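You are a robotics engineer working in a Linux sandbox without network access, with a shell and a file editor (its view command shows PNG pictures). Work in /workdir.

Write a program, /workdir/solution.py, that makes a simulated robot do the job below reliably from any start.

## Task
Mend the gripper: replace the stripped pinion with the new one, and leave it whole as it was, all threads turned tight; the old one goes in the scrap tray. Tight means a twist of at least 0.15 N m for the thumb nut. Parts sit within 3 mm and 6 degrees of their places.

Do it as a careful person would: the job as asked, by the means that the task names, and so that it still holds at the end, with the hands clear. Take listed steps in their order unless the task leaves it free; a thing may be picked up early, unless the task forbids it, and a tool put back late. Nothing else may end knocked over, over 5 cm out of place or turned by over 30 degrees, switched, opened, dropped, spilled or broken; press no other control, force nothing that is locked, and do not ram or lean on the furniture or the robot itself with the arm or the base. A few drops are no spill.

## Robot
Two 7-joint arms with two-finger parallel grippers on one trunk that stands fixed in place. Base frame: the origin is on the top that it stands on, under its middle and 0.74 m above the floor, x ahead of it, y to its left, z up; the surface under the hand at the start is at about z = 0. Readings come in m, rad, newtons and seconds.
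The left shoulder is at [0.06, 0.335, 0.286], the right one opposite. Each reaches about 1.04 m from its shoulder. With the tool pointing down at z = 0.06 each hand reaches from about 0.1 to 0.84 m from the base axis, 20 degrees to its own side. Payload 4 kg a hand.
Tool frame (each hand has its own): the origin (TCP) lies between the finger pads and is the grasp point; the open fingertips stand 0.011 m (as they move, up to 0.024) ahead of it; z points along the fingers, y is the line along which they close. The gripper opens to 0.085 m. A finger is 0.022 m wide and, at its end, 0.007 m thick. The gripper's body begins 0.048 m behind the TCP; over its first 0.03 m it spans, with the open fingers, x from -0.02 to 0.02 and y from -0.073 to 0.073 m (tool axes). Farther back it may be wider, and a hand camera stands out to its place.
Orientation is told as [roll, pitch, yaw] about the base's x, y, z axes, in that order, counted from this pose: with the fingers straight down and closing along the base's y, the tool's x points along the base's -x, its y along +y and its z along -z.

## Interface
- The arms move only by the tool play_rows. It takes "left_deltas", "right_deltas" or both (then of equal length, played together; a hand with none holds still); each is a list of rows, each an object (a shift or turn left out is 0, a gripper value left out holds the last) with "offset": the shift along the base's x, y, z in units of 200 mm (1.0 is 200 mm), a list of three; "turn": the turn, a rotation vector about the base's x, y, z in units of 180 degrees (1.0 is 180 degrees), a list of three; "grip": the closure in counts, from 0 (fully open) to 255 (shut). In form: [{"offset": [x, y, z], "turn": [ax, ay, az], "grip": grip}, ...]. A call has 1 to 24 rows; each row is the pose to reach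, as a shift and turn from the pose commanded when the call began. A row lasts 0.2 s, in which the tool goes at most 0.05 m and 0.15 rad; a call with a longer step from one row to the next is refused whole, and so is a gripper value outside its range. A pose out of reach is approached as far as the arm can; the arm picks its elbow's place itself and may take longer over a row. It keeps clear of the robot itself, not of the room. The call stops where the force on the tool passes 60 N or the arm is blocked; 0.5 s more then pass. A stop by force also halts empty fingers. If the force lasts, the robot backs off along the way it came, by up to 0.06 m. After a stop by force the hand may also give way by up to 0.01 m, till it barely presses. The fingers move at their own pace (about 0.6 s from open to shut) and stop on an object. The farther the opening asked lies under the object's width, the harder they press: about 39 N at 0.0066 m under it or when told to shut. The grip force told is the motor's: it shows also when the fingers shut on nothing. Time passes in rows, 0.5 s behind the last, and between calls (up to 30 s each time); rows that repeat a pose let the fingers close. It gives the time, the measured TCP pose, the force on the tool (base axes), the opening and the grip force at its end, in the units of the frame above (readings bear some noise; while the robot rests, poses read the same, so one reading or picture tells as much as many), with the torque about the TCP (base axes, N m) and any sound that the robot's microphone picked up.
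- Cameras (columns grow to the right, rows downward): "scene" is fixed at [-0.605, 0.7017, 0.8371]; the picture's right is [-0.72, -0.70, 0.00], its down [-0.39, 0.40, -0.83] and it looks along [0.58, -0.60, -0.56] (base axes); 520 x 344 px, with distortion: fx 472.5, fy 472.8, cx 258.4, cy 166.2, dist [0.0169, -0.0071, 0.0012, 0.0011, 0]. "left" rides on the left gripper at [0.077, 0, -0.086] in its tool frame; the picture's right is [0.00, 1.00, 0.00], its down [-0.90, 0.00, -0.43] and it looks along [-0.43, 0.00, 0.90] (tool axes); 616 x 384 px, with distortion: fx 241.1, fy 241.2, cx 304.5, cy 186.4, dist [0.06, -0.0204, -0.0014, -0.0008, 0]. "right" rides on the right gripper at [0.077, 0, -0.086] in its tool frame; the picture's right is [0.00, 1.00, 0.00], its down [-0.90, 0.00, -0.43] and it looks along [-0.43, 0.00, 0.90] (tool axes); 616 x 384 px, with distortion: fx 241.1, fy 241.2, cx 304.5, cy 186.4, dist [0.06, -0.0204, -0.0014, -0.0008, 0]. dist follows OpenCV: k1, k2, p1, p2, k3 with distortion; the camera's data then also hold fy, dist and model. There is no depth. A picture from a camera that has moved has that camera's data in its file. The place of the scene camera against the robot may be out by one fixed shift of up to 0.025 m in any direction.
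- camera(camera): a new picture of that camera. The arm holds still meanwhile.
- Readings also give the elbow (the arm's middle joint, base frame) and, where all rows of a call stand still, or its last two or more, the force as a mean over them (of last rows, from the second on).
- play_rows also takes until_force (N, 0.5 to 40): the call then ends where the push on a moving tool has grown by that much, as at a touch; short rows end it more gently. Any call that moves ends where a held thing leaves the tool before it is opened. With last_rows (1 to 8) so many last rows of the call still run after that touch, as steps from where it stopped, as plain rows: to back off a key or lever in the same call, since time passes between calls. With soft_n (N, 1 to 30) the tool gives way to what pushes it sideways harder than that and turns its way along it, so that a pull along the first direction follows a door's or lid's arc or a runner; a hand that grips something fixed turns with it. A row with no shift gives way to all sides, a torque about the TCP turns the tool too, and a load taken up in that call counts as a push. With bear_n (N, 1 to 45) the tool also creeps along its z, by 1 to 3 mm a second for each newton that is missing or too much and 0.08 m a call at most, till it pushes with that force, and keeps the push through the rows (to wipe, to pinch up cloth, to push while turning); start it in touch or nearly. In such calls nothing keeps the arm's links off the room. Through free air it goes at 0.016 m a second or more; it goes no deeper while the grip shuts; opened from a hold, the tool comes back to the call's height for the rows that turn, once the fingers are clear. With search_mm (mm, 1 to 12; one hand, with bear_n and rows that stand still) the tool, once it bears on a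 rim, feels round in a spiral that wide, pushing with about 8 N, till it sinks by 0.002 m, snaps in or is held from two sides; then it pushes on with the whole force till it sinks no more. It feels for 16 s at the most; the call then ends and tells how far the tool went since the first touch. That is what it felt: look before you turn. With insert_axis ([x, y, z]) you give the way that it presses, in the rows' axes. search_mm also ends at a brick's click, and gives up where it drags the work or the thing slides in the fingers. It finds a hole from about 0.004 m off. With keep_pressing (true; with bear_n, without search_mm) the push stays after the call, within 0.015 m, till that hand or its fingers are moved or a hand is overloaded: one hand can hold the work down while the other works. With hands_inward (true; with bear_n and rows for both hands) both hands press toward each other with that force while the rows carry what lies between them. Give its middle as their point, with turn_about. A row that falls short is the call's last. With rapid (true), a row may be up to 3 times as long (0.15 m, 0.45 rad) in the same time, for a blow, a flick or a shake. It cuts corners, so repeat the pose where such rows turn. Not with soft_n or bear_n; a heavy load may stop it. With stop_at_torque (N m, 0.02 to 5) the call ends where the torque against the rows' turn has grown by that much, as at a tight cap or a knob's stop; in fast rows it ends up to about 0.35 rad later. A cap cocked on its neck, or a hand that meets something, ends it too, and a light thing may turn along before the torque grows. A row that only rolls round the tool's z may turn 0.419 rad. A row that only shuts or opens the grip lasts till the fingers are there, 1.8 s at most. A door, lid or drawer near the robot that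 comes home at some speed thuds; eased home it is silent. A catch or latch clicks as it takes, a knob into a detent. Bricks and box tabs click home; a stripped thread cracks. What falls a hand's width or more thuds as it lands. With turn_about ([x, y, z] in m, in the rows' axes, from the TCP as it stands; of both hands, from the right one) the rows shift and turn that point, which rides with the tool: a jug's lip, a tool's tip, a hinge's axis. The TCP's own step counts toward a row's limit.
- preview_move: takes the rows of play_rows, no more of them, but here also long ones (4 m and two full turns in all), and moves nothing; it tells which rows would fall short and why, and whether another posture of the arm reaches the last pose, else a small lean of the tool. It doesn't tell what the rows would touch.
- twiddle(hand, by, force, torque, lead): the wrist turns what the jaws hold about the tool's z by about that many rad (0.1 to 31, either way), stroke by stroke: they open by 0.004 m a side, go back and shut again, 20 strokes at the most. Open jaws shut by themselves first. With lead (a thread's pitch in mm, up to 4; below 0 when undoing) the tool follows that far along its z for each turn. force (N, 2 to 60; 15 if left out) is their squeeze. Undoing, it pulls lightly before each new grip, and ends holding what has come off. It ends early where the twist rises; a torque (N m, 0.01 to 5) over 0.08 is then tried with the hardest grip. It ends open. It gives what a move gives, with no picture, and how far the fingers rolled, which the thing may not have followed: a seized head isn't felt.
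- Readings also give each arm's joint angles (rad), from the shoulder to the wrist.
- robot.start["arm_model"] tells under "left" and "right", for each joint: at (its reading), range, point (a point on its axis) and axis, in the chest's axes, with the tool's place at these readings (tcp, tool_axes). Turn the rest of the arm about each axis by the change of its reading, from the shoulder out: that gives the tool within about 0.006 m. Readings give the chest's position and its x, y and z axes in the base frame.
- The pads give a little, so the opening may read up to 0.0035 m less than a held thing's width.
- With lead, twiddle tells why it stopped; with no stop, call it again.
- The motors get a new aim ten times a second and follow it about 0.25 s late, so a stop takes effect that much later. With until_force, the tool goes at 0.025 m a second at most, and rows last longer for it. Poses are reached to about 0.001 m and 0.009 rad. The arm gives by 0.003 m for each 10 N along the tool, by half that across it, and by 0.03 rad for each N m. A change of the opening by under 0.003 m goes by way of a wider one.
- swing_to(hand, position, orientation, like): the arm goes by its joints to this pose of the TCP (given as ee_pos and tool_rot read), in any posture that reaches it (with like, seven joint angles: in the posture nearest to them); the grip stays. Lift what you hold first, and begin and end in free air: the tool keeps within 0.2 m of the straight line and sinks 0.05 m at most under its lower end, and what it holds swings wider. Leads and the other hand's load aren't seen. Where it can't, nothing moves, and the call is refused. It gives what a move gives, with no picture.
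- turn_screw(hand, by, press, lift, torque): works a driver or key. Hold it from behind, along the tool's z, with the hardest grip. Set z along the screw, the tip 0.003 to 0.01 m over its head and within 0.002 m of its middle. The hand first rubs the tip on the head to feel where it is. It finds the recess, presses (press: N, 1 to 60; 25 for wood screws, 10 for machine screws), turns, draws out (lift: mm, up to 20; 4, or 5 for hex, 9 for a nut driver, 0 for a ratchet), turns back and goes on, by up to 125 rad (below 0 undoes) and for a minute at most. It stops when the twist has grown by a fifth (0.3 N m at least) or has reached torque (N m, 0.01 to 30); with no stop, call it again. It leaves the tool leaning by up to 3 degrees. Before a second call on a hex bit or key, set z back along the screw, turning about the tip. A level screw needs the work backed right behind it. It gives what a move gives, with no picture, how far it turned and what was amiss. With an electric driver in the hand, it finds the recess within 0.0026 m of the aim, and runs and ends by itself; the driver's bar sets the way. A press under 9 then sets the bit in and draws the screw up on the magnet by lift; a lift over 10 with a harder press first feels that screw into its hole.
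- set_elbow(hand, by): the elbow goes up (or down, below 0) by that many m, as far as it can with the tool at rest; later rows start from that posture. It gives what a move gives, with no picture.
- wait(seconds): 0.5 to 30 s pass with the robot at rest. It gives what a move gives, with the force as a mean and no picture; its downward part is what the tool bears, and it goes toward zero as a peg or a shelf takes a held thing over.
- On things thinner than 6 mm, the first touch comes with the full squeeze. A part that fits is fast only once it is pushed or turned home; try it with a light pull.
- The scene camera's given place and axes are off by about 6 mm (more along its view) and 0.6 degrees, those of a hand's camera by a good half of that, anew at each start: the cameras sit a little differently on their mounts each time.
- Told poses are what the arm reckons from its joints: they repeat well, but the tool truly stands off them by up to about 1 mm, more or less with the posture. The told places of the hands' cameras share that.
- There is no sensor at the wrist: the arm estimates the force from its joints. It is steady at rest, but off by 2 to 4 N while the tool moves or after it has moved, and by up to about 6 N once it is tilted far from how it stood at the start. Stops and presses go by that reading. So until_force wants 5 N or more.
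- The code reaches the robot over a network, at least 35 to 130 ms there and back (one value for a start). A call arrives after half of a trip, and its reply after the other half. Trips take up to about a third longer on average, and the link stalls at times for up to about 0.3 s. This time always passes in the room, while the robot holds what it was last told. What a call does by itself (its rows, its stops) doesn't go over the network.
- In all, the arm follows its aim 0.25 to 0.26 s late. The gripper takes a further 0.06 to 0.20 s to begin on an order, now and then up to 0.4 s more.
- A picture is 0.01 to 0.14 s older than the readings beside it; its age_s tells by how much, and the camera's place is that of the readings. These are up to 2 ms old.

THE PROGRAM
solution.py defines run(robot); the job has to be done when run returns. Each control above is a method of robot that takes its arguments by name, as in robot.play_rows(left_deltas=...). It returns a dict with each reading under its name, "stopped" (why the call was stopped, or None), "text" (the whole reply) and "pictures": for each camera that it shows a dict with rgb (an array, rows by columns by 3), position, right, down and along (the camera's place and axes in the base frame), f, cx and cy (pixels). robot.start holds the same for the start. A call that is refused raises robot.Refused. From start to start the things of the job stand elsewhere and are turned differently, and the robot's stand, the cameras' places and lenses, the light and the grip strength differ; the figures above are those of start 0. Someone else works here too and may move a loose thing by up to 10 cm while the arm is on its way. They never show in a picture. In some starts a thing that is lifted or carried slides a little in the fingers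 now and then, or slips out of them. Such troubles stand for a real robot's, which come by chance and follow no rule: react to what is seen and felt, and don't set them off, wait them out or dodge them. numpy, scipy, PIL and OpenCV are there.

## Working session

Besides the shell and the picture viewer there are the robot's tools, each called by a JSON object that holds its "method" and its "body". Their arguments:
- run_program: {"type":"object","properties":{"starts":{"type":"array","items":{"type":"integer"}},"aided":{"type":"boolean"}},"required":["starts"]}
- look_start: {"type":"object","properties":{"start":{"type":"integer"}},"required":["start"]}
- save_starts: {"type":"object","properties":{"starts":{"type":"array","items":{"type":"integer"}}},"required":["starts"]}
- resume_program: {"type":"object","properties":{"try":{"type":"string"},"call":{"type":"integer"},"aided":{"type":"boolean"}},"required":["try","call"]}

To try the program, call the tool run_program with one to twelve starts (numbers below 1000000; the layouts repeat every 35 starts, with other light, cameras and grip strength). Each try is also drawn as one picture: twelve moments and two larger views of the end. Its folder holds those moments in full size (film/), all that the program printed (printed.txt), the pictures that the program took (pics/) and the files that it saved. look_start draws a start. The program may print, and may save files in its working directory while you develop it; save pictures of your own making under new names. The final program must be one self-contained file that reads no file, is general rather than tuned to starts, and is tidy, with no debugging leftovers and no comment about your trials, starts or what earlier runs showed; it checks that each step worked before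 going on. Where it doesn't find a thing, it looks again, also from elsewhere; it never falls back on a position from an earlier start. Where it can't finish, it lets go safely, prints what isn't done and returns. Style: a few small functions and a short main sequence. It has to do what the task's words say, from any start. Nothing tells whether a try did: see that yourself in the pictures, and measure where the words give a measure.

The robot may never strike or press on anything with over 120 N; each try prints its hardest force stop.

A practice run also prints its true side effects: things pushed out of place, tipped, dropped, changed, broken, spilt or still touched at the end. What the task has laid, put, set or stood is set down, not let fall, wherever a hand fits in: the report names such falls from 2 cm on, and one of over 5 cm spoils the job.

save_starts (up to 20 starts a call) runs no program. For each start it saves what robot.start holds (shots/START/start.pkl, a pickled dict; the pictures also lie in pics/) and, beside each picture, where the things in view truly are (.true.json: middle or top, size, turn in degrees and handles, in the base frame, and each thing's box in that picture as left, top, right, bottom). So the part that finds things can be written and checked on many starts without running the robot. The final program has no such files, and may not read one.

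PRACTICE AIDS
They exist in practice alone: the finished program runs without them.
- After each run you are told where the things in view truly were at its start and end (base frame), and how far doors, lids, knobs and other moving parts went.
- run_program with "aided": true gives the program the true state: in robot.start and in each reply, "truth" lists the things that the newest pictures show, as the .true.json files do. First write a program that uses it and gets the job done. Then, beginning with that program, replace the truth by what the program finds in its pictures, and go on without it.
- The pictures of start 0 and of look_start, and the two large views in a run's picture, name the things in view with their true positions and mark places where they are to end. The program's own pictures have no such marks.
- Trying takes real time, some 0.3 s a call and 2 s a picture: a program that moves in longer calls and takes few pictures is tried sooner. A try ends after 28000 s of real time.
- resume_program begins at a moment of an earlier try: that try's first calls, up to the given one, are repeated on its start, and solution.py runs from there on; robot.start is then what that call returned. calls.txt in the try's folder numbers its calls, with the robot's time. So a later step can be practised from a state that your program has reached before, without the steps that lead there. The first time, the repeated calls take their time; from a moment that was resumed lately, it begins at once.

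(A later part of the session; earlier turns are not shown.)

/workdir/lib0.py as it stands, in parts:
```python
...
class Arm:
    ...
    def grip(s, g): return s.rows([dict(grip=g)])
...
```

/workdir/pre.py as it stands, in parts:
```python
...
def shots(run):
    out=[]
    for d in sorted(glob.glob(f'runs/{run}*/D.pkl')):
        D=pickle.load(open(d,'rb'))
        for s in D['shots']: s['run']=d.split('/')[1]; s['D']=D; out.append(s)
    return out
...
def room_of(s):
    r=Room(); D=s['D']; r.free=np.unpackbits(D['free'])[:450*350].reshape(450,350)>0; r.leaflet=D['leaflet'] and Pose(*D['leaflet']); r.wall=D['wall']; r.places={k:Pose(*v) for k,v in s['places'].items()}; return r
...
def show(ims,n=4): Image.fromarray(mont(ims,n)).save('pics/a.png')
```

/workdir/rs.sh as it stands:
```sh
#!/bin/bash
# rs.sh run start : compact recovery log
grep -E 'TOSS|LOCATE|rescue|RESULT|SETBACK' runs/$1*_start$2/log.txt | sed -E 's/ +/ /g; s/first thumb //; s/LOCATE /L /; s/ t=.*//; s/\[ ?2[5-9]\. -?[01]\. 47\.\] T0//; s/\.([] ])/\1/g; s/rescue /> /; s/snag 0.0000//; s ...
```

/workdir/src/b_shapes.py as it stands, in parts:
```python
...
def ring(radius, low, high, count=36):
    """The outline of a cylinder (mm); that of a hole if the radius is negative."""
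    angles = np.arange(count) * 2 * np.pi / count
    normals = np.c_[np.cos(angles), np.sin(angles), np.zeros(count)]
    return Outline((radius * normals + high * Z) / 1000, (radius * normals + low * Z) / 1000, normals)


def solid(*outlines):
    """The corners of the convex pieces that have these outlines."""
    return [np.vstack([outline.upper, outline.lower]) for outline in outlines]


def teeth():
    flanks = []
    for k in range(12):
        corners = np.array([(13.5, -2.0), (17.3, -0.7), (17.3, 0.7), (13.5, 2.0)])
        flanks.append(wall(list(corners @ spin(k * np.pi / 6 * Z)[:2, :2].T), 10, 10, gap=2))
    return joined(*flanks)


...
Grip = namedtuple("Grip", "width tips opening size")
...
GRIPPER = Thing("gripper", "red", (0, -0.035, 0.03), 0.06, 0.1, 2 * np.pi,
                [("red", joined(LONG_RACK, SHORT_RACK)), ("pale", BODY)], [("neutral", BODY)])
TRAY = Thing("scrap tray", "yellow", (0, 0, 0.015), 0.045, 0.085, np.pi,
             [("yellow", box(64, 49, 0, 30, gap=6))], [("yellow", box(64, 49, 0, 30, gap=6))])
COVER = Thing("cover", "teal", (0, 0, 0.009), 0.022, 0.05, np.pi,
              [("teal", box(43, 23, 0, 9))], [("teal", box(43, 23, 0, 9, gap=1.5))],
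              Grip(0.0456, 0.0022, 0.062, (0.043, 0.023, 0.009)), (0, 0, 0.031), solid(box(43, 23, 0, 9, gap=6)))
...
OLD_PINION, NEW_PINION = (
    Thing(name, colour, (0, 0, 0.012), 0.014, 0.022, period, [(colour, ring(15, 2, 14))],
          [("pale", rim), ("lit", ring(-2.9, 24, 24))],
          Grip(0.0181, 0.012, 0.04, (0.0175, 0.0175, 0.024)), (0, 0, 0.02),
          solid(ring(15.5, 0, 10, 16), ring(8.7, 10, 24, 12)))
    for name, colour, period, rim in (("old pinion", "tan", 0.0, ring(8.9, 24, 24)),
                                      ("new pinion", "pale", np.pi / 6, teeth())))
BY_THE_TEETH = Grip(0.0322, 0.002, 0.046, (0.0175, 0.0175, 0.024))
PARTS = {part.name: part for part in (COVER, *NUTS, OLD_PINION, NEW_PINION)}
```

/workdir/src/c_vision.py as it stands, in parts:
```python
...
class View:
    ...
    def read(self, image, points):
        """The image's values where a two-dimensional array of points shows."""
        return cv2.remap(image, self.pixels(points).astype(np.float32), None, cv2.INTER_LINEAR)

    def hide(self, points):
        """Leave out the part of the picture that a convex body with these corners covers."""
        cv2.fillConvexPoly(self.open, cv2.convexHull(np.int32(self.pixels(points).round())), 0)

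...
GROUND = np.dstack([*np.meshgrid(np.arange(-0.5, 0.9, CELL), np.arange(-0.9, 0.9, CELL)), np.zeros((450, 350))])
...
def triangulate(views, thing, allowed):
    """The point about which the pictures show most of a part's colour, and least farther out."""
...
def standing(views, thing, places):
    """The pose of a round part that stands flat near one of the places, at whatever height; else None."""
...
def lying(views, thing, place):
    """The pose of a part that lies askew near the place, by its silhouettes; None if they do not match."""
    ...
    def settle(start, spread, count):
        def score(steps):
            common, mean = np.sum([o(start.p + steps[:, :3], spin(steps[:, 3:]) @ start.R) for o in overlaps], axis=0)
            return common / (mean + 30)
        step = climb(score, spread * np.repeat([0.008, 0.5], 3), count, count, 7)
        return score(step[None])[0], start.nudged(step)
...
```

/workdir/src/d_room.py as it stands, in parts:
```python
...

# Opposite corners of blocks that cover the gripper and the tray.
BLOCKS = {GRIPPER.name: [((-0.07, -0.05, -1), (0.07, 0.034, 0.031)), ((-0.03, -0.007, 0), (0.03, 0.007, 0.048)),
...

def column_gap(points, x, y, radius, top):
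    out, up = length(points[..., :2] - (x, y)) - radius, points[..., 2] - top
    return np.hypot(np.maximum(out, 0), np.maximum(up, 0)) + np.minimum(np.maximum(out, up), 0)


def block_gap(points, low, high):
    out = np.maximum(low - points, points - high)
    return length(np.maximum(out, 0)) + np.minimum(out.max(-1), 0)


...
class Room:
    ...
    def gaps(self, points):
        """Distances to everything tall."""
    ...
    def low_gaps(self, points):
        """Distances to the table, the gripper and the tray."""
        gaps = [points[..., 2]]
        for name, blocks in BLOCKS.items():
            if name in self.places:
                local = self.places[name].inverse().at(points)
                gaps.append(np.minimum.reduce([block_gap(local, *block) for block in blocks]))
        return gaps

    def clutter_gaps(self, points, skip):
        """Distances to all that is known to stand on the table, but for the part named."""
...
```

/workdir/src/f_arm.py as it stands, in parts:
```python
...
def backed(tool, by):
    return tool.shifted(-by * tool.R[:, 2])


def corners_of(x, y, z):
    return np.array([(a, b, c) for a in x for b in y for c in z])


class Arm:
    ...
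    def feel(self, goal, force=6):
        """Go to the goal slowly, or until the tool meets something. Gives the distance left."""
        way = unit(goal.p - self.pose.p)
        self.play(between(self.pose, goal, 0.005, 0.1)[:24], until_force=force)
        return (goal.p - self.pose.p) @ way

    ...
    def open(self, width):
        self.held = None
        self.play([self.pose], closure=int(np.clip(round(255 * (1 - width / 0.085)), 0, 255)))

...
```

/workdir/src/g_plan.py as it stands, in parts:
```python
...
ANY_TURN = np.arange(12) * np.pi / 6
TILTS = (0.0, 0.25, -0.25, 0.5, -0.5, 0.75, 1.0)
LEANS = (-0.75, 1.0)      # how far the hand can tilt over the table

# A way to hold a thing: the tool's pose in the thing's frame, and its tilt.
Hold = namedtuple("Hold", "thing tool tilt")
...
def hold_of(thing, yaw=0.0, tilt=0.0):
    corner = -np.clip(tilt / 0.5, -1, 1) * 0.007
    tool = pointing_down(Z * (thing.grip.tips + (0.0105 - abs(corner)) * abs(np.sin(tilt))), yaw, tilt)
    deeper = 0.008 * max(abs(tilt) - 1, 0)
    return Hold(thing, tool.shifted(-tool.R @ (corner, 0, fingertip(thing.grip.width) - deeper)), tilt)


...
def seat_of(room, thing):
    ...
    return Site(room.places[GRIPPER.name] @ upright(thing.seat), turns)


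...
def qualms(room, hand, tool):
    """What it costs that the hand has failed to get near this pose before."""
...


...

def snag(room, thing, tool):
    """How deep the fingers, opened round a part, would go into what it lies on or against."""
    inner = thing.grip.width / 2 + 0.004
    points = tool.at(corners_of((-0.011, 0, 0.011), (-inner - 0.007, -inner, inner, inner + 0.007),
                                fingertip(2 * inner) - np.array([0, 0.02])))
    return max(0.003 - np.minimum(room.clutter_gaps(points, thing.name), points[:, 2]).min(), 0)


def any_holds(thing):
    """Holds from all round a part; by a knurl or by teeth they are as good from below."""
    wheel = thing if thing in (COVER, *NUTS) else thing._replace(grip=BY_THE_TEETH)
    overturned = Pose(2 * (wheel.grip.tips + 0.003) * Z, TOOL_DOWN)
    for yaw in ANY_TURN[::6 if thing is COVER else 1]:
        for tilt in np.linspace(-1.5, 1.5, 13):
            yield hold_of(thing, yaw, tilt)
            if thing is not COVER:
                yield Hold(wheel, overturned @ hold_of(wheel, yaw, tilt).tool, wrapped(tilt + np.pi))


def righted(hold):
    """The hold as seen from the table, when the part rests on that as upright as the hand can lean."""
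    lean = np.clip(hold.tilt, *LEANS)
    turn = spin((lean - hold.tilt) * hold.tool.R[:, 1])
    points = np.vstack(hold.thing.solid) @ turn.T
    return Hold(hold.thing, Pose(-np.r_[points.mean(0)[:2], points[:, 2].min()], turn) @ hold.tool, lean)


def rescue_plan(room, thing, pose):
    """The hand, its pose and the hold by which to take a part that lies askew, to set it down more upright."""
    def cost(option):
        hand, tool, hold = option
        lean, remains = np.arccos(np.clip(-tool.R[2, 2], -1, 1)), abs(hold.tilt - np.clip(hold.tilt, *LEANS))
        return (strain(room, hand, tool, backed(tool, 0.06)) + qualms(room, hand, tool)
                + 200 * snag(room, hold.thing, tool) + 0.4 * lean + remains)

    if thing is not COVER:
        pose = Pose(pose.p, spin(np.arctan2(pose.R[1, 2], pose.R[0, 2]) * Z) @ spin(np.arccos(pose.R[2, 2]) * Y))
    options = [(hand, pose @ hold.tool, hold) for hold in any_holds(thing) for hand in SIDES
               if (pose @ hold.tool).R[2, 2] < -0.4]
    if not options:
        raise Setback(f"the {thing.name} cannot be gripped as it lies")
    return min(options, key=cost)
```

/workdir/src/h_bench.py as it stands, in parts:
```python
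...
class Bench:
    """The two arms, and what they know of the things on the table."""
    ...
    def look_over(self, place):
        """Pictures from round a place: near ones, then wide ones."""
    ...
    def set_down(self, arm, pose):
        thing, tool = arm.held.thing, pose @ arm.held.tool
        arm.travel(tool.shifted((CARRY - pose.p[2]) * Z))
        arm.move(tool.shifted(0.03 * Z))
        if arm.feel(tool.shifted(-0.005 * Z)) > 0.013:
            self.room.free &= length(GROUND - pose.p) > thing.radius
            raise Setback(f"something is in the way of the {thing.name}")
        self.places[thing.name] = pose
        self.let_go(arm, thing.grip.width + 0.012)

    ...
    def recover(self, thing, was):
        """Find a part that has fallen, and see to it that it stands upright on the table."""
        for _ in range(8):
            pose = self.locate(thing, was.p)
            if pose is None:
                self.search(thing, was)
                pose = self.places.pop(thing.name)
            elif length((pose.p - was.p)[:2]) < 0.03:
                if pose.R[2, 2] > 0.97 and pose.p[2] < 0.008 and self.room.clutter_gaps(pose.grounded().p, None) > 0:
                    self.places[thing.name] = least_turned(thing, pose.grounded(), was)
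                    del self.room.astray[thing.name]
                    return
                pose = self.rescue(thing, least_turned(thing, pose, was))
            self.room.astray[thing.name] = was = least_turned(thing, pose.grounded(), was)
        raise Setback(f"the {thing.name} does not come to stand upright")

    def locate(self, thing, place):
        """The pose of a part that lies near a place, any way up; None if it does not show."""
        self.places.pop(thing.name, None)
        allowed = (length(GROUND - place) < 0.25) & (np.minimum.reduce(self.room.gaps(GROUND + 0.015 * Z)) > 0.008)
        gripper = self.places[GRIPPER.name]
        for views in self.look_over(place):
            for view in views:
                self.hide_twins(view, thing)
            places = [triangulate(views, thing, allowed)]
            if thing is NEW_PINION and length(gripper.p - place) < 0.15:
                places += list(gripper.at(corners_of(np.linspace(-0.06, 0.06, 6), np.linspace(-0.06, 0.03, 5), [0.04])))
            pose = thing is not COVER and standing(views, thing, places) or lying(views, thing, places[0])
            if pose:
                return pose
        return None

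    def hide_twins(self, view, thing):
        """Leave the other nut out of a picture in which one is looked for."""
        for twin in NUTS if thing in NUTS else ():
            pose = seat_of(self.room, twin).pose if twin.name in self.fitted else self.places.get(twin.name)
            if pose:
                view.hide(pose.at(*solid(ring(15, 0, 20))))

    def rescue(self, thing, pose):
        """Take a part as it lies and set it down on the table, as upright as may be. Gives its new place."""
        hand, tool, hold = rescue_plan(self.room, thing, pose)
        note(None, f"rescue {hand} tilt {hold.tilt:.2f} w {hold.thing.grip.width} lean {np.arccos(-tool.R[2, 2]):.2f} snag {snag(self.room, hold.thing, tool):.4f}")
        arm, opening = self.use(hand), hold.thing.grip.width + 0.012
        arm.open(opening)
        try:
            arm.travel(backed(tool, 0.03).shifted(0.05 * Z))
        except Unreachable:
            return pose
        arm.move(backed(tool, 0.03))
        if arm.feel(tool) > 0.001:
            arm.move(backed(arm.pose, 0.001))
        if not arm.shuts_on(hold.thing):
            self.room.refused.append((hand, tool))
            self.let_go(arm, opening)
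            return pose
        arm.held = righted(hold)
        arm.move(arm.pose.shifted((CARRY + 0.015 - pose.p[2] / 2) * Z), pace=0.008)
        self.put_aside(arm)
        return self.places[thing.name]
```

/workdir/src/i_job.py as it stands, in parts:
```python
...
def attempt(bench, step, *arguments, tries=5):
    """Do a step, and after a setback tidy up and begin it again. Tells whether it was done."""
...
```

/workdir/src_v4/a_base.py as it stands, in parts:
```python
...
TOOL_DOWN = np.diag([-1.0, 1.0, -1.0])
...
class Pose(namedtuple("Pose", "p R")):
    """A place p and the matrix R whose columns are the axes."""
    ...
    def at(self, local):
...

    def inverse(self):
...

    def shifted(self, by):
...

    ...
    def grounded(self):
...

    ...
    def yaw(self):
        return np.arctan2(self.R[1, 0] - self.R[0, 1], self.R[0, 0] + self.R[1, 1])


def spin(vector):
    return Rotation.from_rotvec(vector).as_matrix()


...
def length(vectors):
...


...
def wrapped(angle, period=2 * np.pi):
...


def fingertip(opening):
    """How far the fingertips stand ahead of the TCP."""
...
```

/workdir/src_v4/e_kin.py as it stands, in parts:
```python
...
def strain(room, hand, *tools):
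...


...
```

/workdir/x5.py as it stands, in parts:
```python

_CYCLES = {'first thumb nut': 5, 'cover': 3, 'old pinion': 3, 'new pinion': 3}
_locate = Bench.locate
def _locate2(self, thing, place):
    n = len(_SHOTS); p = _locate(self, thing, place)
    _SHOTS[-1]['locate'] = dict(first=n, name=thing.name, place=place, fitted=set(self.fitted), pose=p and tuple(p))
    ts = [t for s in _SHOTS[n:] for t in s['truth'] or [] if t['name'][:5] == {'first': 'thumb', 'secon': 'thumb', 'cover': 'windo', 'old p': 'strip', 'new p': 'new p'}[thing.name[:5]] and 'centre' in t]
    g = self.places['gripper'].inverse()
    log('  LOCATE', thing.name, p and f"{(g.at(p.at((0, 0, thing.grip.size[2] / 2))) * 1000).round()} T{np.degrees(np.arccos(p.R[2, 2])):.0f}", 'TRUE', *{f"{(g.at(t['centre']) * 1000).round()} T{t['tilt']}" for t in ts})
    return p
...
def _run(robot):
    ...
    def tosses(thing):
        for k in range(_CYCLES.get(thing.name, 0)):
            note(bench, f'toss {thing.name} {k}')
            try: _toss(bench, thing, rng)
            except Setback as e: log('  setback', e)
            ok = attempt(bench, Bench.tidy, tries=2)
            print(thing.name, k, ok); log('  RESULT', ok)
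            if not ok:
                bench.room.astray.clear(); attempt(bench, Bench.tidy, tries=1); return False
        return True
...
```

View /workdir/pics/a.png

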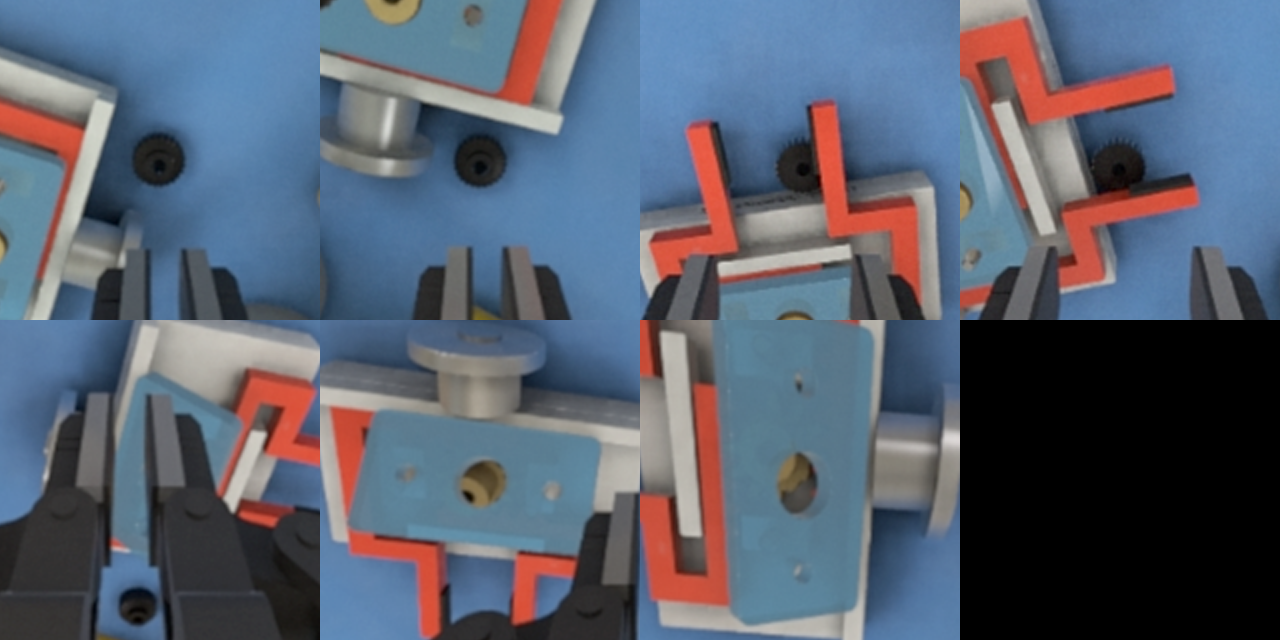

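```bash
cd /workdir && python3 - <<'E'
def sub(f,a,b,n=1):
    s=open(f).read(); assert s.count(a)>=1,(f,a); open(f,'w').write(s.replace(a,b,n))
s=open('src/d_room.py').read()
i=s.index('# Opposite corners'); j=s.index('def column_gap')
s=s[:i]+'''# Opposite corners (mm) of blocks that cover the gripper (body, studs, jaws, neck, flange) and the tray.
BLOCKS = {GRIPPER.name: np.array([((-70, -50, -99), (70, 34, 31)), ((-30, -9, 0), (30, 9, 48)),
                                  ((-27, -97, -99), (-16, 0, 30)), ((16, -97, -99), (27, 0, 30)),
                                  ((-15, 34, -99), (15, 63, 41)), ((-25, 56, -99), (25, 63, 50))]) / 1000,
          TRAY.name: np.array([((-65, -50, -99), (65, 50, 4)),
                               ((-65, -50, -99), (-61, 50, 30)), ((61, -50, -99), (65, 50, 30)),
                               ((-65, -50, -99), (65, -46, 30)), ((-65, 46, -99), (65, 50, 30))]) / 1000}


'''+s[j:]
open('src/d_room.py','w').write(s)
sub('src/d_room.py','''                local = self.places[name].inverse().at(points)
                gaps.append(np.minimum.reduce([block_gap(local, *block) for block in blocks]))
''','''                local = self.places[name].inverse().at(points)[..., None, :]
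                gaps.append(block_gap(local, blocks[:, 0], blocks[:, 1]).min(-1))
''')
sub('src/b_shapes.py','Grip(0.0322, 0.002,','Grip(0.0322, 0.005,')
sub('src/c_vision.py','''            return common / (mean + 30)
''','''            nearly_upright = (spin(steps[:, 3:]) @ start.R)[:, 2, 2] > 0.82
            return common / (mean + 30) - nearly_upright * (thing is not COVER)
''')
s=open('src/g_plan.py').read()
i=s.index('def snag'); j=s.index('def righted')
s=s[:i]+'''def snag(room, thing, tool):
    """How far the fingers, coming down round a part, would cut into a margin about what lies near."""
    inner = thing.grip.width / 2 + PLAY
    points = tool.at(corners_of((-0.011, 0, 0.011), (-inner - 0.008, -inner, inner, inner + 0.008),
                                fingertip(2 * inner) - np.arange(0.003, 0.05, 0.009)))
    return max(0.004 - np.minimum(room.clutter_gaps(points, thing.name), points[:, 2] + 0.002).min(), 0)


def any_holds(thing):
    """Holds from all round a part: anywhere along the cover, and from below by a knurl or by teeth."""
    wheel = thing if thing in (COVER, *NUTS) else thing._replace(grip=BY_THE_TEETH)
    overturned = Pose(2 * (wheel.grip.tips + 0.003) * Z, TOOL_DOWN)
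    for yaw in ANY_TURN[::6 if thing is COVER else 1]:
        for tilt in np.linspace(-1.5, 1.5, 13):
            tool = hold_of(thing, yaw, tilt).tool
            if thing is COVER:
                yield from (Hold(thing, tool.shifted(along * X), tilt) for along in (-0.04, -0.028, 0, 0.028, 0.04))
            else:
                yield Hold(thing, tool, tilt)
                yield Hold(wheel, overturned @ hold_of(wheel, yaw, tilt).tool, wrapped(tilt + np.pi))


'''+s[j:]
s=s.replace("LEANS = (-0.75, 1.0)      # how far the hand can tilt over the table\n","LEANS = (-0.75, 1.0)      # how far the hand can tilt over the table\nPLAY = 0.004       # the gap between each finger and a part that is taken from a tight spot\n")
s=s.replace('''    return Hold(hold.thing, Pose(-np.r_[points.mean(0)[:2], points[:, 2].min()], turn) @ hold.tool, lean)''','''    rest = Pose(-np.r_[points.mean(0)[:2], points[:, 2].min() - 0.01], turn)
    return Hold(hold.thing, rest @ hold.tool, lean)''')
s=s.replace('''"""The hold as seen from the table, when the part rests on that as upright as the hand can lean."""''','''"""The hold as seen from the table, with the part as upright as the hand can lean, and room for doubt under it."""''')
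s=s.replace('''        lean, remains = np.arccos(np.clip(-tool.R[2, 2], -1, 1)), abs(hold.tilt - np.clip(hold.tilt, *LEANS))
        return (strain(room, hand, tool, backed(tool, 0.06)) + qualms(room, hand, tool)
                + 200 * snag(room, hold.thing, tool) + 0.4 * lean + remains)
''','''        remains = abs(hold.tilt - np.clip(hold.tilt, *LEANS))
        return (strain(room, hand, tool, backed(tool, 0.06)) + qualms(room, hand, tool) + remains
                + 400 * snag(room, hold.thing, tool) + 0.4 * (np.pi - tool.tilt) + 8 * length(hold.tool.p[:2]))
''')
s=s.replace("spin(np.arccos(pose.R[2, 2]) * Y))","spin(pose.tilt * Y))")
s=s.replace("if (pose @ hold.tool).R[2, 2] < -0.4]","if (pose @ hold.tool).tilt > 2]")
open('src/g_plan.py','w').write(s)
sub('src/a_base.py','''self.R[0, 0] + self.R[1, 1])
''','''self.R[0, 0] + self.R[1, 1])

    @property
    def tilt(self):
        return np.arctan2(length(self.R[:2, 2]), self.R[2, 2])
''')
sub('src/h_bench.py','arm.feel(tool.shifted(-0.005 * Z)) > 0.013','arm.feel(tool.shifted(-0.02 * Z)) > 0.028')
sub('src/h_bench.py','hold.thing.grip.width + 0.012\n','hold.thing.grip.width + 2 * PLAY\n')
sub('src/h_bench.py','''                if pose.R[2, 2] > 0.97 and pose.p[2] < 0.008 and self.room.clutter_gaps(pose.grounded().p, None) > 0:
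''','''                clear = self.room.clutter_gaps(pose.grounded().at(np.vstack(thing.solid)), None).min() > 0.004
                if clear and pose.tilt < 0.3 and pose.p[2] < 0.008:
''')
s=open('src/h_bench.py').read()
i=s.index('    def locate'); j=s.index('    def rescue')
s=s[:i]+'''    def locate(self, thing, place):
        """The pose of a part that lies near a place, any way up; None if it does not show."""
        self.places.pop(thing.name, None)
        allowed = (length(GROUND - place) < 0.25) & (np.minimum.reduce(self.room.gaps(GROUND + 0.015 * Z)) > 0.008)
        on_top = self.places[GRIPPER.name].at(corners_of(*[np.linspace(-0.06, 0.06, 6)] * 2, [0.04]))
        for views in self.look_over(place):
            pose = thing is NEW_PINION and standing(views, thing, on_top)
            for body in self.lookalikes(thing):
                for view in views:
                    view.hide(body)
            middle = triangulate(views, thing, allowed)
            pose = pose or thing is not COVER and standing(views, thing, [middle]) or lying(views, thing, middle)
            if pose:
                return pose
        return None

    def lookalikes(self, thing):
        """The corners of the bodies that have the part's colour: the gripper's housing, or the other nut."""
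        if thing is NEW_PINION:
            for low, high in BLOCKS[GRIPPER.name]:
                yield self.places[GRIPPER.name].at(np.maximum(corners_of(*zip(low - 0.002, high)), (-1, -1, 0)))
        for twin in NUTS if thing in NUTS else ():
            pose = seat_of(self.room, twin).pose if twin.name in self.fitted else self.places.get(twin.name)
            if pose:
                yield pose.at(*solid(ring(15, 0, 20)))

'''+s[j:]
open('src/h_bench.py','w').write(s)
sub('src/h_bench.py','lean {np.arccos(-tool.R[2, 2]):.2f}','x {hold.tool.p[0]:.3f} lean {np.pi - tool.tilt:.2f}')
sub('x5.py',"np.degrees(np.arccos(p.R[2, 2]))","np.degrees(p.tilt)")
sub('x5.py',"{'first thumb nut': 5, 'cover': 3, 'old pinion': 3, 'new pinion': 3}","{'first thumb nut': 4, 'cover': 4, 'old pinion': 1, 'new pinion': 3}")
sub('x5.py',"ok = attempt(bench, Bench.tidy, tries=2)","ok = attempt(bench, Bench.tidy, tries=1)")
E
cat > t.py <<'E'
from pre import *
import pre; pre.note=lambda *a: None
S=shots('036')
for i,s in enumerate(S):
    L=s.get('locate')
    if L and L['pose'] and (i in (746,47,1228,341) or (L['name']=='cover' and L['pose'][0][2]>.02 and i%9==0)):
        th=PARTS[L['name']]; room=room_of(s); room.places.pop(th.name,None); P=Pose(*L['pose']); t0=time.time()
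        hand,tool,hold=rescue_plan(room,th,P)
        print(i,s['run'],th.name[:5],(room.places['gripper'].inverse().at(P.at((0,0,.005)))*1000).round(),f'T{np.degrees(P.tilt):.0f}',hand,f'tilt {hold.tilt:.2f} x {hold.tool.p[0]:.3f} lean {np.pi-tool.tilt:.2f} snag {snag(room,hold.thing,tool):.4f} {time.time()-t0:.1f}s')
E
python3 t.py
```

```text
47 036_start0 first [-13. -65.   6.] T0 left tilt 0.00 x 0.000 lean 0.00 snag 0.0059 0.5s
341 036_start18 first [  8. -94.  11.] T100 left tilt 2.14 x -0.016 lean 0.40 snag 0.0064 0.3s
746 036_start28 first [-46.  60.   6.] T180 left tilt 2.64 x -0.003 lean 0.50 snag 0.0021 0.5s
1228 036_start9 first [  8. -94.   9.] T180 left tilt -3.14 x 0.000 lean 0.00 snag 0.0011 0.5s
1251 036_start9 cover [-20. -22.  44.] T29 right tilt -0.50 x -0.044 lean 0.67 snag 0.0020 0.4s
1269 036_start9 cover [-15.  13.  47.] T34 right tilt 0.00 x 0.028 lean 0.60 snag 0.0013 0.4s
1278 036_start9 cover [-15.  13.  47.] T35 right tilt 0.00 x -0.028 lean 0.61 snag 0.0015 0.4s
1296 036_start9 cover [  5. -20.  34.] T3 left tilt -0.25 x -0.038 lean 0.28 snag 0.0003 0.4s
1305 036_start9 cover [  1. -12.  36.] T15 left tilt 0.25 x -0.030 lean 0.37 snag 0.0053 0.4s
1314 036_start9 cover [-5. 15. 36.] T6 left tilt 0.25 x -0.038 lean 0.29 snag 0.0008 0.4s
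```

```bash
cd /workdir && cat src/[a-z]_*.py x5.py > solution.py; python3 -m py_compile solution.py
```

```text
(no output)
```

{"method": "run_program", "body": {"starts": [3,32,22,14,7,25], "aided": true}}

```text
start 3: the program ran to its end; ended at 1833 s after 1074 calls; force stops 0; side effects: none; picture: runs/037_start3/film.png
truly, at the start (base frame, m): gripper body middle [0.37, 0.338, 0.025], turned -116.0 degrees; short rack finger middle [0.306, 0.347, 0.025], turned -116.0 degrees; long rack finger middle [0.341, 0.374, 0.025], turned -116.0 degrees; new pinion middle [0.196, 0.199, 0.012], turned 78.0 degrees; window cover middle [0.364, 0.341, 0.036], turned -116.0 degrees; thumb nut middle [0.375, 0.365, 0.047], turned -116.0 degrees; thumb nut middle [0.352, 0.317, 0.047], turned -116.0 degrees; stripped pinion middle [0.364, 0.341, 0.032], turned -116.0 degrees; scrap tray top [0.445, 0.562, 0.004], turned -128.0 degrees; leaflet middle [0.529, 0.172, 0.133], turned -139.0 degrees; scrap tray middle [0.445, 0.562, 0.015], turned -128.0 degrees
truly, at the end (base frame, m): gripper body middle [0.369, 0.338, 0.025], turned -113.0 degrees; short rack finger middle [0.306, 0.344, 0.025], turned -113.0 degrees; long rack finger middle [0.339, 0.372, 0.025], turned -113.0 degrees; new pinion middle [0.36, 0.332, 0.041], turned 157.0 degrees; window cover middle [0.3, 0.495, 0.005], turned 35.0 degrees; thumb nut middle [0.414, 0.447, 0.007], turned -158.0 degrees; thumb nut middle [0.477, 0.364, 0.007], turned 64.0 degrees; stripped pinion middle [0.235, 0.301, 0.012], turned 19.0 degrees; scrap tray top [0.445, 0.562, 0.004], turned -128.0 degrees; hex key set middle [0.186, -0.314, 0.014], turned 70.0 degrees
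first thumb nut 0 True
first thumb nut 1 True
first thumb nut 2 True
first thumb nut 3 True
cover 0 True
cover 1 True
cover 2 True
cover 3 True
old pinion 0 True
Setback: the new pinion does not come to stand upright
new pinion 0 False
t 1832.3 cpu 170

start 32: the program ran to its end; ended at 1533 s after 960 calls; force stops 0; side effects: none; picture: runs/037_start32/film.png
truly, at the start (base frame, m): gripper body middle [0.344, 0.335, 0.025], turned -119.0 degrees; short rack finger middle [0.282, 0.347, 0.025], turned -119.0 degrees; long rack finger middle [0.317, 0.372, 0.025], turned -119.0 degrees; new pinion middle [0.267, 0.208, 0.012], turned 157.0 degrees; window cover middle [0.339, 0.338, 0.036], turned -119.0 degrees; thumb nut middle [0.352, 0.362, 0.047], turned -119.0 degrees; thumb nut middle [0.326, 0.315, 0.047], turned -119.0 degrees; stripped pinion middle [0.339, 0.338, 0.032], turned -119.0 degrees; scrap tray top [0.451, 0.549, 0.004], turned -129.0 degrees; leaflet middle [0.565, 0.184, 0.133], turned -141.0 degrees; scrap tray middle [0.451, 0.549, 0.015], turned -129.0 degrees
truly, at the end (base frame, m): gripper body middle [0.347, 0.336, 0.025], turned -115.0 degrees; short rack finger middle [0.284, 0.343, 0.025], turned -114.0 degrees; long rack finger middle [0.318, 0.37, 0.025], turned -115.0 degrees; new pinion middle [0.355, 0.34, 0.041], turned -112.0 degrees; window cover middle [0.155, 0.174, 0.005], turned -54.0 degrees; thumb nut middle [0.219, 0.265, 0.007], turned -160.0 degrees; thumb nut middle [0.396, 0.444, 0.007], turned 124.0 degrees; stripped pinion middle [0.333, 0.474, 0.012], turned 85.0 degrees; scrap tray top [0.451, 0.549, 0.004], turned -129.0 degrees; leaflet middle [0.565, 0.184, 0.133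], turned -141.0 degrees; scrap tray middle [0.451, 0.549, 0.015], turned -129.0 degrees
first thumb nut 0 True
first thumb nut 1 True
first thumb nut 2 True
first thumb nut 3 True
cover 0 True
cover 1 True
cover 2 True
cover 3 True
old pinion 0 True
Setback: the right arm was stopped: right hand out of reach, approached as far as the arm can
new pinion 0 False
t 1533.1 cpu 130

start 22: the program ran to its end; ended at 1092 s after 670 calls; force stops 0; side effects: gr cover is still touched; picture: runs/037_start22/film.png
truly, at the start (base frame, m): gripper body middle [0.132, -0.148, 0.025], turned -99.0 degrees; short rack finger middle [0.069, -0.157, 0.025], turned -99.0 degrees; long rack finger middle [0.094, -0.122, 0.025], turned -99.0 degrees; new pinion middle [0.279, -0.244, 0.012], turned 178.0 degrees; window cover middle [0.126, -0.147, 0.036], turned -99.0 degrees; thumb nut middle [0.13, -0.12, 0.047], turned -99.0 degrees; thumb nut middle [0.121, -0.173, 0.047], turned -99.0 degrees; stripped pinion middle [0.126, -0.147, 0.032], turned -99.0 degrees; scrap tray top [0.22, 0.179, 0.004], turned -82.0 degrees; leaflet middle [0.437, -0.094, 0.133], turned -82.0 degrees; hex key set middle [0.504, -0.64, 0.014], turned 115.0 degrees
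truly, at the end (base frame, m): gripper body middle [0.133, -0.148, 0.025], turned -96.0 degrees; short rack finger middle [0.071, -0.161, 0.025], turned -95.0 degrees; long rack finger middle [0.094, -0.124, 0.025], turned -96.0 degrees; new pinion middle [0.279, -0.244, 0.012], turned 178.0 degrees; window cover middle [-0.072, -0.153, 0.35], turned -94.0 degrees; thumb nut middle [0.215, -0.018, 0.007], turned 110.0 degrees; thumb nut middle [0.204, -0.228, 0.007], turned 172.0 degrees; stripped pinion middle [0.126, -0.147, 0.032], turned -97.0 degrees; scrap tray top [0.22, 0.179, 0.004], turned -82.0 degrees
first thumb nut 0 True
first thumb nut 1 True
first thumb nut 2 True
first thumb nut 3 True
cover 0 True
Setback: swing_to was refused: it found no way there; nothing moved
cover 1 False
Setback: swing_to was refused: it found no way there; nothing moved
t 1091.0 cpu 81

start 14: the program ran to its end; ended at 1943 s after 1138 calls; force stops 0; side effects: gripper leaflet is still touched; picture: runs/037_start14/film.png
truly, at the start (base frame, m): gripper body middle [0.195, -0.023, 0.025], turned -115.0 degrees; short rack finger middle [0.132, -0.014, 0.025], turned -115.0 degrees; long rack finger middle [0.166, 0.013, 0.025], turned -115.0 degrees; new pinion middle [0.022, -0.214, 0.012], turned 42.0 degrees; window cover middle [0.189, -0.02, 0.036], turned -115.0 degrees; thumb nut middle [0.201, 0.005, 0.047], turned -115.0 degrees; thumb nut middle [0.178, -0.044, 0.047], turned -115.0 degrees; stripped pinion middle [0.189, -0.02, 0.032], turned -115.0 degrees; scrap tray top [0.214, 0.259, 0.004], turned -91.0 degrees; leaflet middle [0.444, -0.023, 0.133], turned -84.0 degrees; scrap tray middle [0.214, 0.259, 0.015], turned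 -91.0 degrees; calculator middle [0.483, 0.55, 0.01], turned -98.0 degrees
truly, at the end (base frame, m): gripper body middle [0.209, -0.022, 0.025], turned -109.0 degrees; short rack finger middle [0.144, -0.026, 0.025], turned -108.0 degrees; long rack finger middle [0.178, 0.014, 0.025], turned -109.0 degrees; new pinion middle [0.201, -0.029, 0.04], turned 130.0 degrees; window cover middle [0.106, 0.123, 0.005], turned -138.0 degrees; thumb nut middle [0.251, -0.132, 0.007], turned 100.0 degrees; thumb nut middle [0.172, -0.148, 0.007], turned 155.0 degrees; stripped pinion middle [0.301, -0.083, 0.012], turned -92.0 degrees; scrap tray top [0.214, 0.259, 0.004], turned -91.0 degrees; leaflet middle [0.571, -0.037, 0.139], turned -95.0 degrees; scrap tray middle [0.214, 0.259, 0.015], turned -91.0 degrees; calculator middle [0.483, 0.55, 0.01], turned -98.0 degrees
first thumb nut 0 True
first thumb nut 1 True
first thumb nut 2 True
first thumb nut 3 True
cover 0 True
cover 1 True
cover 2 True
cover 3 True
old pinion 0 True
Setback: the left arm was stopped: stopped in row 24 (left hand): the arm was blocked (hand on something outside); the commanded pose is now the measured one
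new pinion 0 False
t 1943.0 cpu 176

start 7: the program ran to its end; ended at 2568 s after 1457 calls; force stops 0; side effects: none; picture: runs/037_start7/film.png
truly, at the start (base frame, m): gripper body middle [0.163, 0.151, 0.025], turned 76.0 degrees; short rack finger middle [0.227, 0.155, 0.025], turned 76.0 degrees; long rack finger middle [0.198, 0.122, 0.025], turned 76.0 degrees; window cover middle [0.169, 0.149, 0.036], turned 76.0 degrees; thumb nut middle [0.163, 0.123, 0.047], turned 76.0 degrees; thumb nut middle [0.176, 0.176, 0.047], turned 76.0 degrees; stripped pinion middle [0.169, 0.149, 0.032], turned 76.0 degrees; scrap tray top [0.243, -0.083, 0.004], turned 61.0 degrees; scrap tray middle [0.243, -0.083, 0.015], turned 61.0 degrees
truly, at the end (base frame, m): gripper body middle [0.166, 0.151, 0.025], turned 77.0 degrees; short rack finger middle [0.229, 0.157, 0.025], turned 78.0 degrees; long rack finger middle [0.202, 0.123, 0.025], turned 77.0 degrees; new pinion middle [0.271, 0.049, 0.017], turned 158.0 degrees; window cover middle [0.237, 0.363, 0.005], turned -72.0 degrees; thumb nut middle [0.289, 0.027, 0.007], turned -70.0 degrees; thumb nut middle [0.236, 0.269, 0.007], turned -23.0 degrees; stripped pinion middle [0.307, 0.288, 0.012], turned 165.0 degrees; scrap tray top [0.243, -0.083, 0.004], turned 61.0 degrees
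truly, parts that move: stapler arm turns from 0 (shut) to 9 (open) degrees: -0 at the start, -0 to -0 on the way, -0 at the end
Setback: the first thumb nut slipped out of the fingers
first thumb nut 0 False
cover 0 True
cover 1 True
cover 2 True
cover 3 True
old pinion 0 True
new pinion 0 True
new pinion 1 True
new pinion 2 True
t 2567.7 cpu 203

start 25: the program ran to its end; ended at 1764 s after 1089 calls; force stops 0; side effects: none; picture: runs/037_start25/film.png
truly, at the start (base frame, m): gripper body middle [0.175, 0.077, 0.025], turned -109.0 degrees; short rack finger middle [0.111, 0.078, 0.025], turned -109.0 degrees; long rack finger middle [0.142, 0.109, 0.025], turned -109.0 degrees; new pinion middle [-0.097, 0.12, 0.012], turned -90.0 degrees; window cover middle [0.169, 0.079, 0.036], turned -109.0 degrees; thumb nut middle [0.178, 0.104, 0.047], turned -109.0 degrees; thumb nut middle [0.16, 0.053, 0.047], turned -109.0 degrees; stripped pinion middle [0.169, 0.079, 0.032], turned -109.0 degrees; scrap tray top [0.39, 0.416, 0.004], turned -159.0 degrees; leaflet middle [0.459, 0.022, 0.133], turned -141.0 degrees; scrap tray middle [0.39, 0.416, 0.015], turned -159.0 degrees
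truly, at the end (base frame, m): gripper body middle [0.174, 0.078, 0.025], turned -104.0 degrees; short rack finger middle [0.111, 0.074, 0.025], turned -104.0 degrees; long rack finger middle [0.139, 0.106, 0.025], turned -104.0 degrees; new pinion middle [0.174, 0.082, 0.042], turned -16.0 degrees; window cover middle [0.363, 0.174, 0.005], turned -105.0 degrees; thumb nut middle [0.207, 0.186, 0.007], turned -48.0 degrees; thumb nut middle [0.268, 0.172, 0.007], turned 133.0 degrees; stripped pinion middle [0.285, 0.105, 0.012], turned 1.0 degrees; leaflet middle [0.459, 0.022, 0.133], turned -141.0 degrees; scrap tray middle [0.39, 0.416, 0.015], turned -159.0 degrees
first thumb nut 0 True
first thumb nut 1 True
first thumb nut 2 True
Setback: the first thumb nut slipped out of the fingers
first thumb nut 3 False
Setback: something is in the way of the cover
cover 0 True
cover 1 True
cover 2 True
cover 3 True
old pinion 0 True
new pinion 0 True
Setback: the new pinion does not come to stand upright
new pinion 1 False
t 1764.1 cpu 212
```

```bash
cd /workdir; for s in 3 32 22 14 7 25; do echo "#### $s"; ./rs.sh 037 $s | cut -c1-150 | awk '/TOSS/{if(n>4 || bad) printf "%s", buf; buf=""; n=0; bad=0} {n++; if(n<=9) buf=buf $0 "\n"; if(/SETBACK/) bad=1} END{if(n>4||bad) printf "%s", buf}' | sed -E 's/ w 0.0[0-9]+//; s/ x -?0.00[0-9]//'; done
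```

```text
#### 3
TOSS nut 0.059
   [ 15 32 -56] T122 TRUE [-280 72 12] T90 [26 2 47] T0
   [-203 97 61] T114 TRUE [-280 72 12] T90 [26 2 47] T0
   [-279 71 12] T89 TRUE [-280 72 12] T90 [26 2 47] T0
   [-279 71 12] T100 TRUE [-280 72 12] T90 [26 2 47] T0| > left 1.25 x -0.018 lean 0.50 
   [-84 86 6] T0 TRUE [-85 87 7] T0 [26 2 47] T0| RESULT True
TOSS new pinion 0.024
   [17 1 40] T0 TRUE [ 9 1 41] T46
   [ 112 -221 26] T137 TRUE [ 9 1 41] T46
   [ 154 -293 58] T35 TRUE [ 9 1 41] T46
   [ 363 -391 114] T76 TRUE [ 9 1 41] T46
   [ 619 -443 73] T101 TRUE [ 9 1 41] T46
   [ 546 -516 33] T157 TRUE [ 9 1 41] T46
   new pinion None TRUE [ 9 1 41] T46
   [101 -81 160] T0 TRUE [ 9 1 41] T46|==== SETBACK the new pinion does not come to stand upright| RESULT False|
#### 32
TOSS nut 0.064
   [-39 -33 40] T172 TRUE  [-40 -32 38] T28
   [-39 -34 40] T140 TRUE  [-40 -32 38] T28| > left 1.64 x -0.019 lean 0.80 
   [-26 123 3] T180 TRUE [-26 123 7] T180 | > left 2.89 lean 0.25 snag 0.0004
   [-21 124 9] T85 TRUE  [-22 125 12] T90| > left 1.25 x -0.018 lean 0.23 
   [-19 124 5] T0 TRUE [-19 124 7] T0 | RESULT True
TOSS nut 0.035
   [ -6 -134 5] T178 TRUE [ -6 -133 7] T180 
   [ -6 -134 3] T180 TRUE [ -6 -133 7] T180 | > right 2.89 lean 0.25 snag 0.0002
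   [118 -76 12] T102 TRUE  [118 -76 12] T90| > right 1.64 x -0.019 lean 0.14 
   [118 -79 7] T0 TRUE [118 -80 7] T0 | RESULT True
TOSS cover 0.015
   [ -9 -20 43] T30 TRUE [ -9 -20 44] T28
   [ -8 -19 42] T32 TRUE [ -9 -20 44] T28| > left -0.50 x -0.044 lean 0.72 snag 0.0056
   [ -2 -52 34] T10 TRUE [ -2 -51 35] T2
   [ -2 -52 34] T8 TRUE [ -2 -51 35] T2| > left -0.50 x 0.024 lean 0.49 
   [-116 -115 -1] T6 TRUE [-116 -116 5] T0| RESULT True
TOSS cover 0.042
   [ -7 -20 43] T31 TRUE [ -8 -21 44] T27
   [ -8 -21 41] T30 TRUE [ -8 -21 44] T27| > left 0.50 x -0.044 lean 0.69 snag 0.0045
   [ 0 -31 39] T21 TRUE [ -1 -30 41] T19| > right -0.75 x 0.049 lean 0.84 
   [ 228 -101 3] T13 TRUE [ 227 -101 5] T0| RESULT True
TOSS new pinion 0.01
   [ 96 -207 25] T81 TRUE [-8 12 41] T70|==== SETBACK the right arm was stopped: right hand out of reach, approached as far as the arm can| RESULT Fal
#### 22
TOSS nut 0.031
   [-17 -44 36] T180 TRUE [-18 -45 38] T177 
   [-17 -44 36] T180 TRUE [-18 -45 38] T177 | > left 2.89 lean 0.25 snag 0.0004
   [-41 119 11] T99 TRUE [-41 119 12] T90 | > left 1.64 x -0.019 lean 0.09 
   [-40 122 6] T0 TRUE [-39 122 7] T0 | RESULT True
TOSS nut 0.034
   [-14 -47 31] T53 TRUE  [-11 -48 33] T138
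   [-11 -48 32] T127 TRUE  [-11 -48 33] T138| > left -2.14 x -0.016 lean 0.08 snag 0.0006
   [-127 55 12] T86 TRUE [-127 55 12] T90 | > right 1.00 x -0.016 lean 0.50 
   [-162 100 6] T0 TRUE [-162 100 7] T0 | RESULT True
   [-141 67 10] T0 TRUE [-142 66 7] T0 
   [-142 67 6] T0 TRUE [-142 66 7] T0 | RESULT True
TOSS cover 0.032
   [ 8 -28 43] T25 TRUE [ 10 -27 42] T20
   [ 9 -28 41] T24 TRUE [ 10 -27 42] T20| > left -0.25 x 0.038 lean 0.49 snag 0.0016|==== SETBACK swing_to was refused: it found no way there
#### 14
 TOSS nut 0.017
   [ 4 -87 18] T78 TRUE  [ 5 -95 7] T180
   [ 4 -94 8] T180 TRUE  [ 5 -95 7] T180| > right 2.39 lean 0.75 snag 0.0060
   [ 9 -91 3] T180 TRUE [ 9 -91 7] T180 | > right 2.64 lean 0.50 snag 0.0048
   [ -90 -112 10] T81 TRUE [29 2 47] T0 [ -91 -114 12] T90| > right 1.00 x -0.016 lean 0.41 
   [ -88 -114 6] T0 TRUE [29 2 47] T0 [ -89 -115 7] T0| RESULT True
TOSS nut 0.014
   [-15 -13 46] T0 TRUE  [-15 -12 49] T37
   [-14 -13 45] T0 TRUE  [-15 -12 49] T37| > right -0.25 lean 0.25 snag 0.0021
   [-14 -14 52] T80 TRUE [-15 -14 52] T90 | > left 1.50 x -0.019 lean 0.10 snag 0.0008
   [128 -13 9] T0 TRUE  [129 -13 7] T0| RESULT True
TOSS nut 0.069
   [-41 64 6] T180 TRUE  [-40 64 7] T180
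   [-40 63 7] T180 TRUE  [-40 64 7] T180| > right 2.89 lean 0.25 snag 0.0002
   [ -97 -116 10] T82 TRUE [ -98 -117 12] T90 | > right 1.00 x -0.016 lean 0.42 
   [ -90 -116 5] T0 TRUE [ -91 -118 7] T0 | RESULT True
TOSS cover 0.026
   [ 18 -30 37] T6 TRUE [ 20 -30 36] T0
   [ 19 -31 37] T10 TRUE [ 20 -30 36] T0| > left -0.25 x 0.042 lean 0.29 
   [ 13 -30 37] T9 TRUE [ 14 -29 35] T2| > left -0.75 x -0.031 lean 0.69 
   [147 -69 3] T3 TRUE [149 -69 5] T0| RESULT True
TOSS new pinion 0.029
   [ 44 -133 52] T55 TRUE [11 1 40] T49
   [ 36 106 21] T0 TRUE [11 1 40] T49
   [20 4 41] T0 TRUE [11 1 40] T49
   [-37 94 88] T56 TRUE [11 1 40] T49
   [-166 283 23] T102 TRUE [11 1 40] T49|==== SETBACK the left arm was stopped: stopped in row 24 (left hand): the arm was blocked (hand on something 
#### 7
 TOSS nut 0.019
   [-23 9 43] T0 TRUE [-23 8 50] T45 
   [-22 9 44] T0 TRUE [-23 8 50] T45 | > right -0.75 x -0.011 lean 0.75 |==== SETBACK the nut slipped out of the fingers| RESULT False
TOSS cover 0.01
   [-8 11 47] T40 TRUE [-7 10 47] T38
   [-8 10 47] T42 TRUE [-7 10 47] T38| > right -0.25 x 0.038 lean 0.77 snag 0.0040
   [-15 13 47] T31 TRUE [-14 13 47] T28| > right 0.00 x 0.040 lean 0.53 
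   [ 97 -129 0] T3 TRUE [ 97 -129 5] T0| RESULT True
TOSS cover 0.03
   [ -1 -11 46] T41 TRUE [ -1 -11 47] T39
   [ -1 -10 47] T41 TRUE [ -1 -11 47] T39| > right 0.00 lean 0.72 snag 0.0089
   [ 0 8 34] T6 TRUE [ 0 8 36] T0| > right 0.00 x 0.028 lean 0.11 snag 0.0026
   [ 98 -128 -0] T3 TRUE [ 98 -128 5] T0| RESULT True
TOSS cover 0.073
   [20 34 44] T28 TRUE [19 34 43] T26
   [18 35 37] T28 TRUE [19 34 43] T26| > right -0.25 x -0.042 lean 0.40 snag 0.0010
   [18 25 41] T22 TRUE [19 25 45] T19| > right 0.50 x 0.024 lean 0.34 
   [24 25 43] T28 TRUE [24 25 44] T26| > right 0.25 x 0.026 lean 0.46 snag 0.0082
   [26 51 38] T57 TRUE [26 52 38] T56| > right 1.25 x -0.044 lean 0.25 
   [222 -27 -1] T4 TRUE [222 -27 5] T0| RESULT True
#### 25
TOSS nut 0.052
   [-130 11 4] T180 TRUE  [-130 11 7] T180
   [-131 11 4] T180 TRUE  [-130 11 7] T180| > right 2.89 lean 0.25 
   [-168 58 10] T100 TRUE  [-169 59 12] T90| > left 1.25 x -0.018 lean 0.49 
   [-150 106 5] T0 TRUE [-150 104 7] T0 | RESULT True
TOSS nut 0.064
   [-42 -39 36] T0 TRUE  [-42 -39 37] T0
   [-42 -39 36] T0 TRUE  [-42 -39 37] T0| > right 0.00 lean 0.00 |==== SETBACK the nut slipped out of the fingers| RESULT False|==== 
   [-199 108 6] T9 TRUE [-199 109 5] T0
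   [-199 109 2] T2 TRUE [-199 109 5] T0| RESULT True
TOSS cover 0.025
   [ 0 10 49] T39 TRUE [ 1 10 47] T39
   [ 2 11 47] T41 TRUE [ 1 10 47] T39| > right -0.25 x -0.042 lean 0.74 snag 0.0027
   [ 4 12 46] T32 TRUE [ 2 12 47] T30| > left 0.25 x -0.042 lean 0.58 
   [-140 166 1] T1 TRUE [-140 165 5] T0| RESULT True
TOSS new pinion 0.042
   [ 98 -96 30] T63 TRUE [-4 6 42] T66
   new pinion None TRUE [-4 6 42] T66
   [-190 -123 25] T58 TRUE [-4 6 42] T66
   [-179 -192 58] T88 TRUE [-4 6 42] T66
   [ 59 -212 68] T60 TRUE [-4 6 42] T66
   [-13 -29 54] T0 TRUE [-4 6 42] T66
   [-54 106 14] T0 TRUE [-4 6 42] T66
   [-47 205 41] T52 TRUE [-4 6 42] T66|==== SETBACK the new pinion does not come to stand upright| RESULT False|
```

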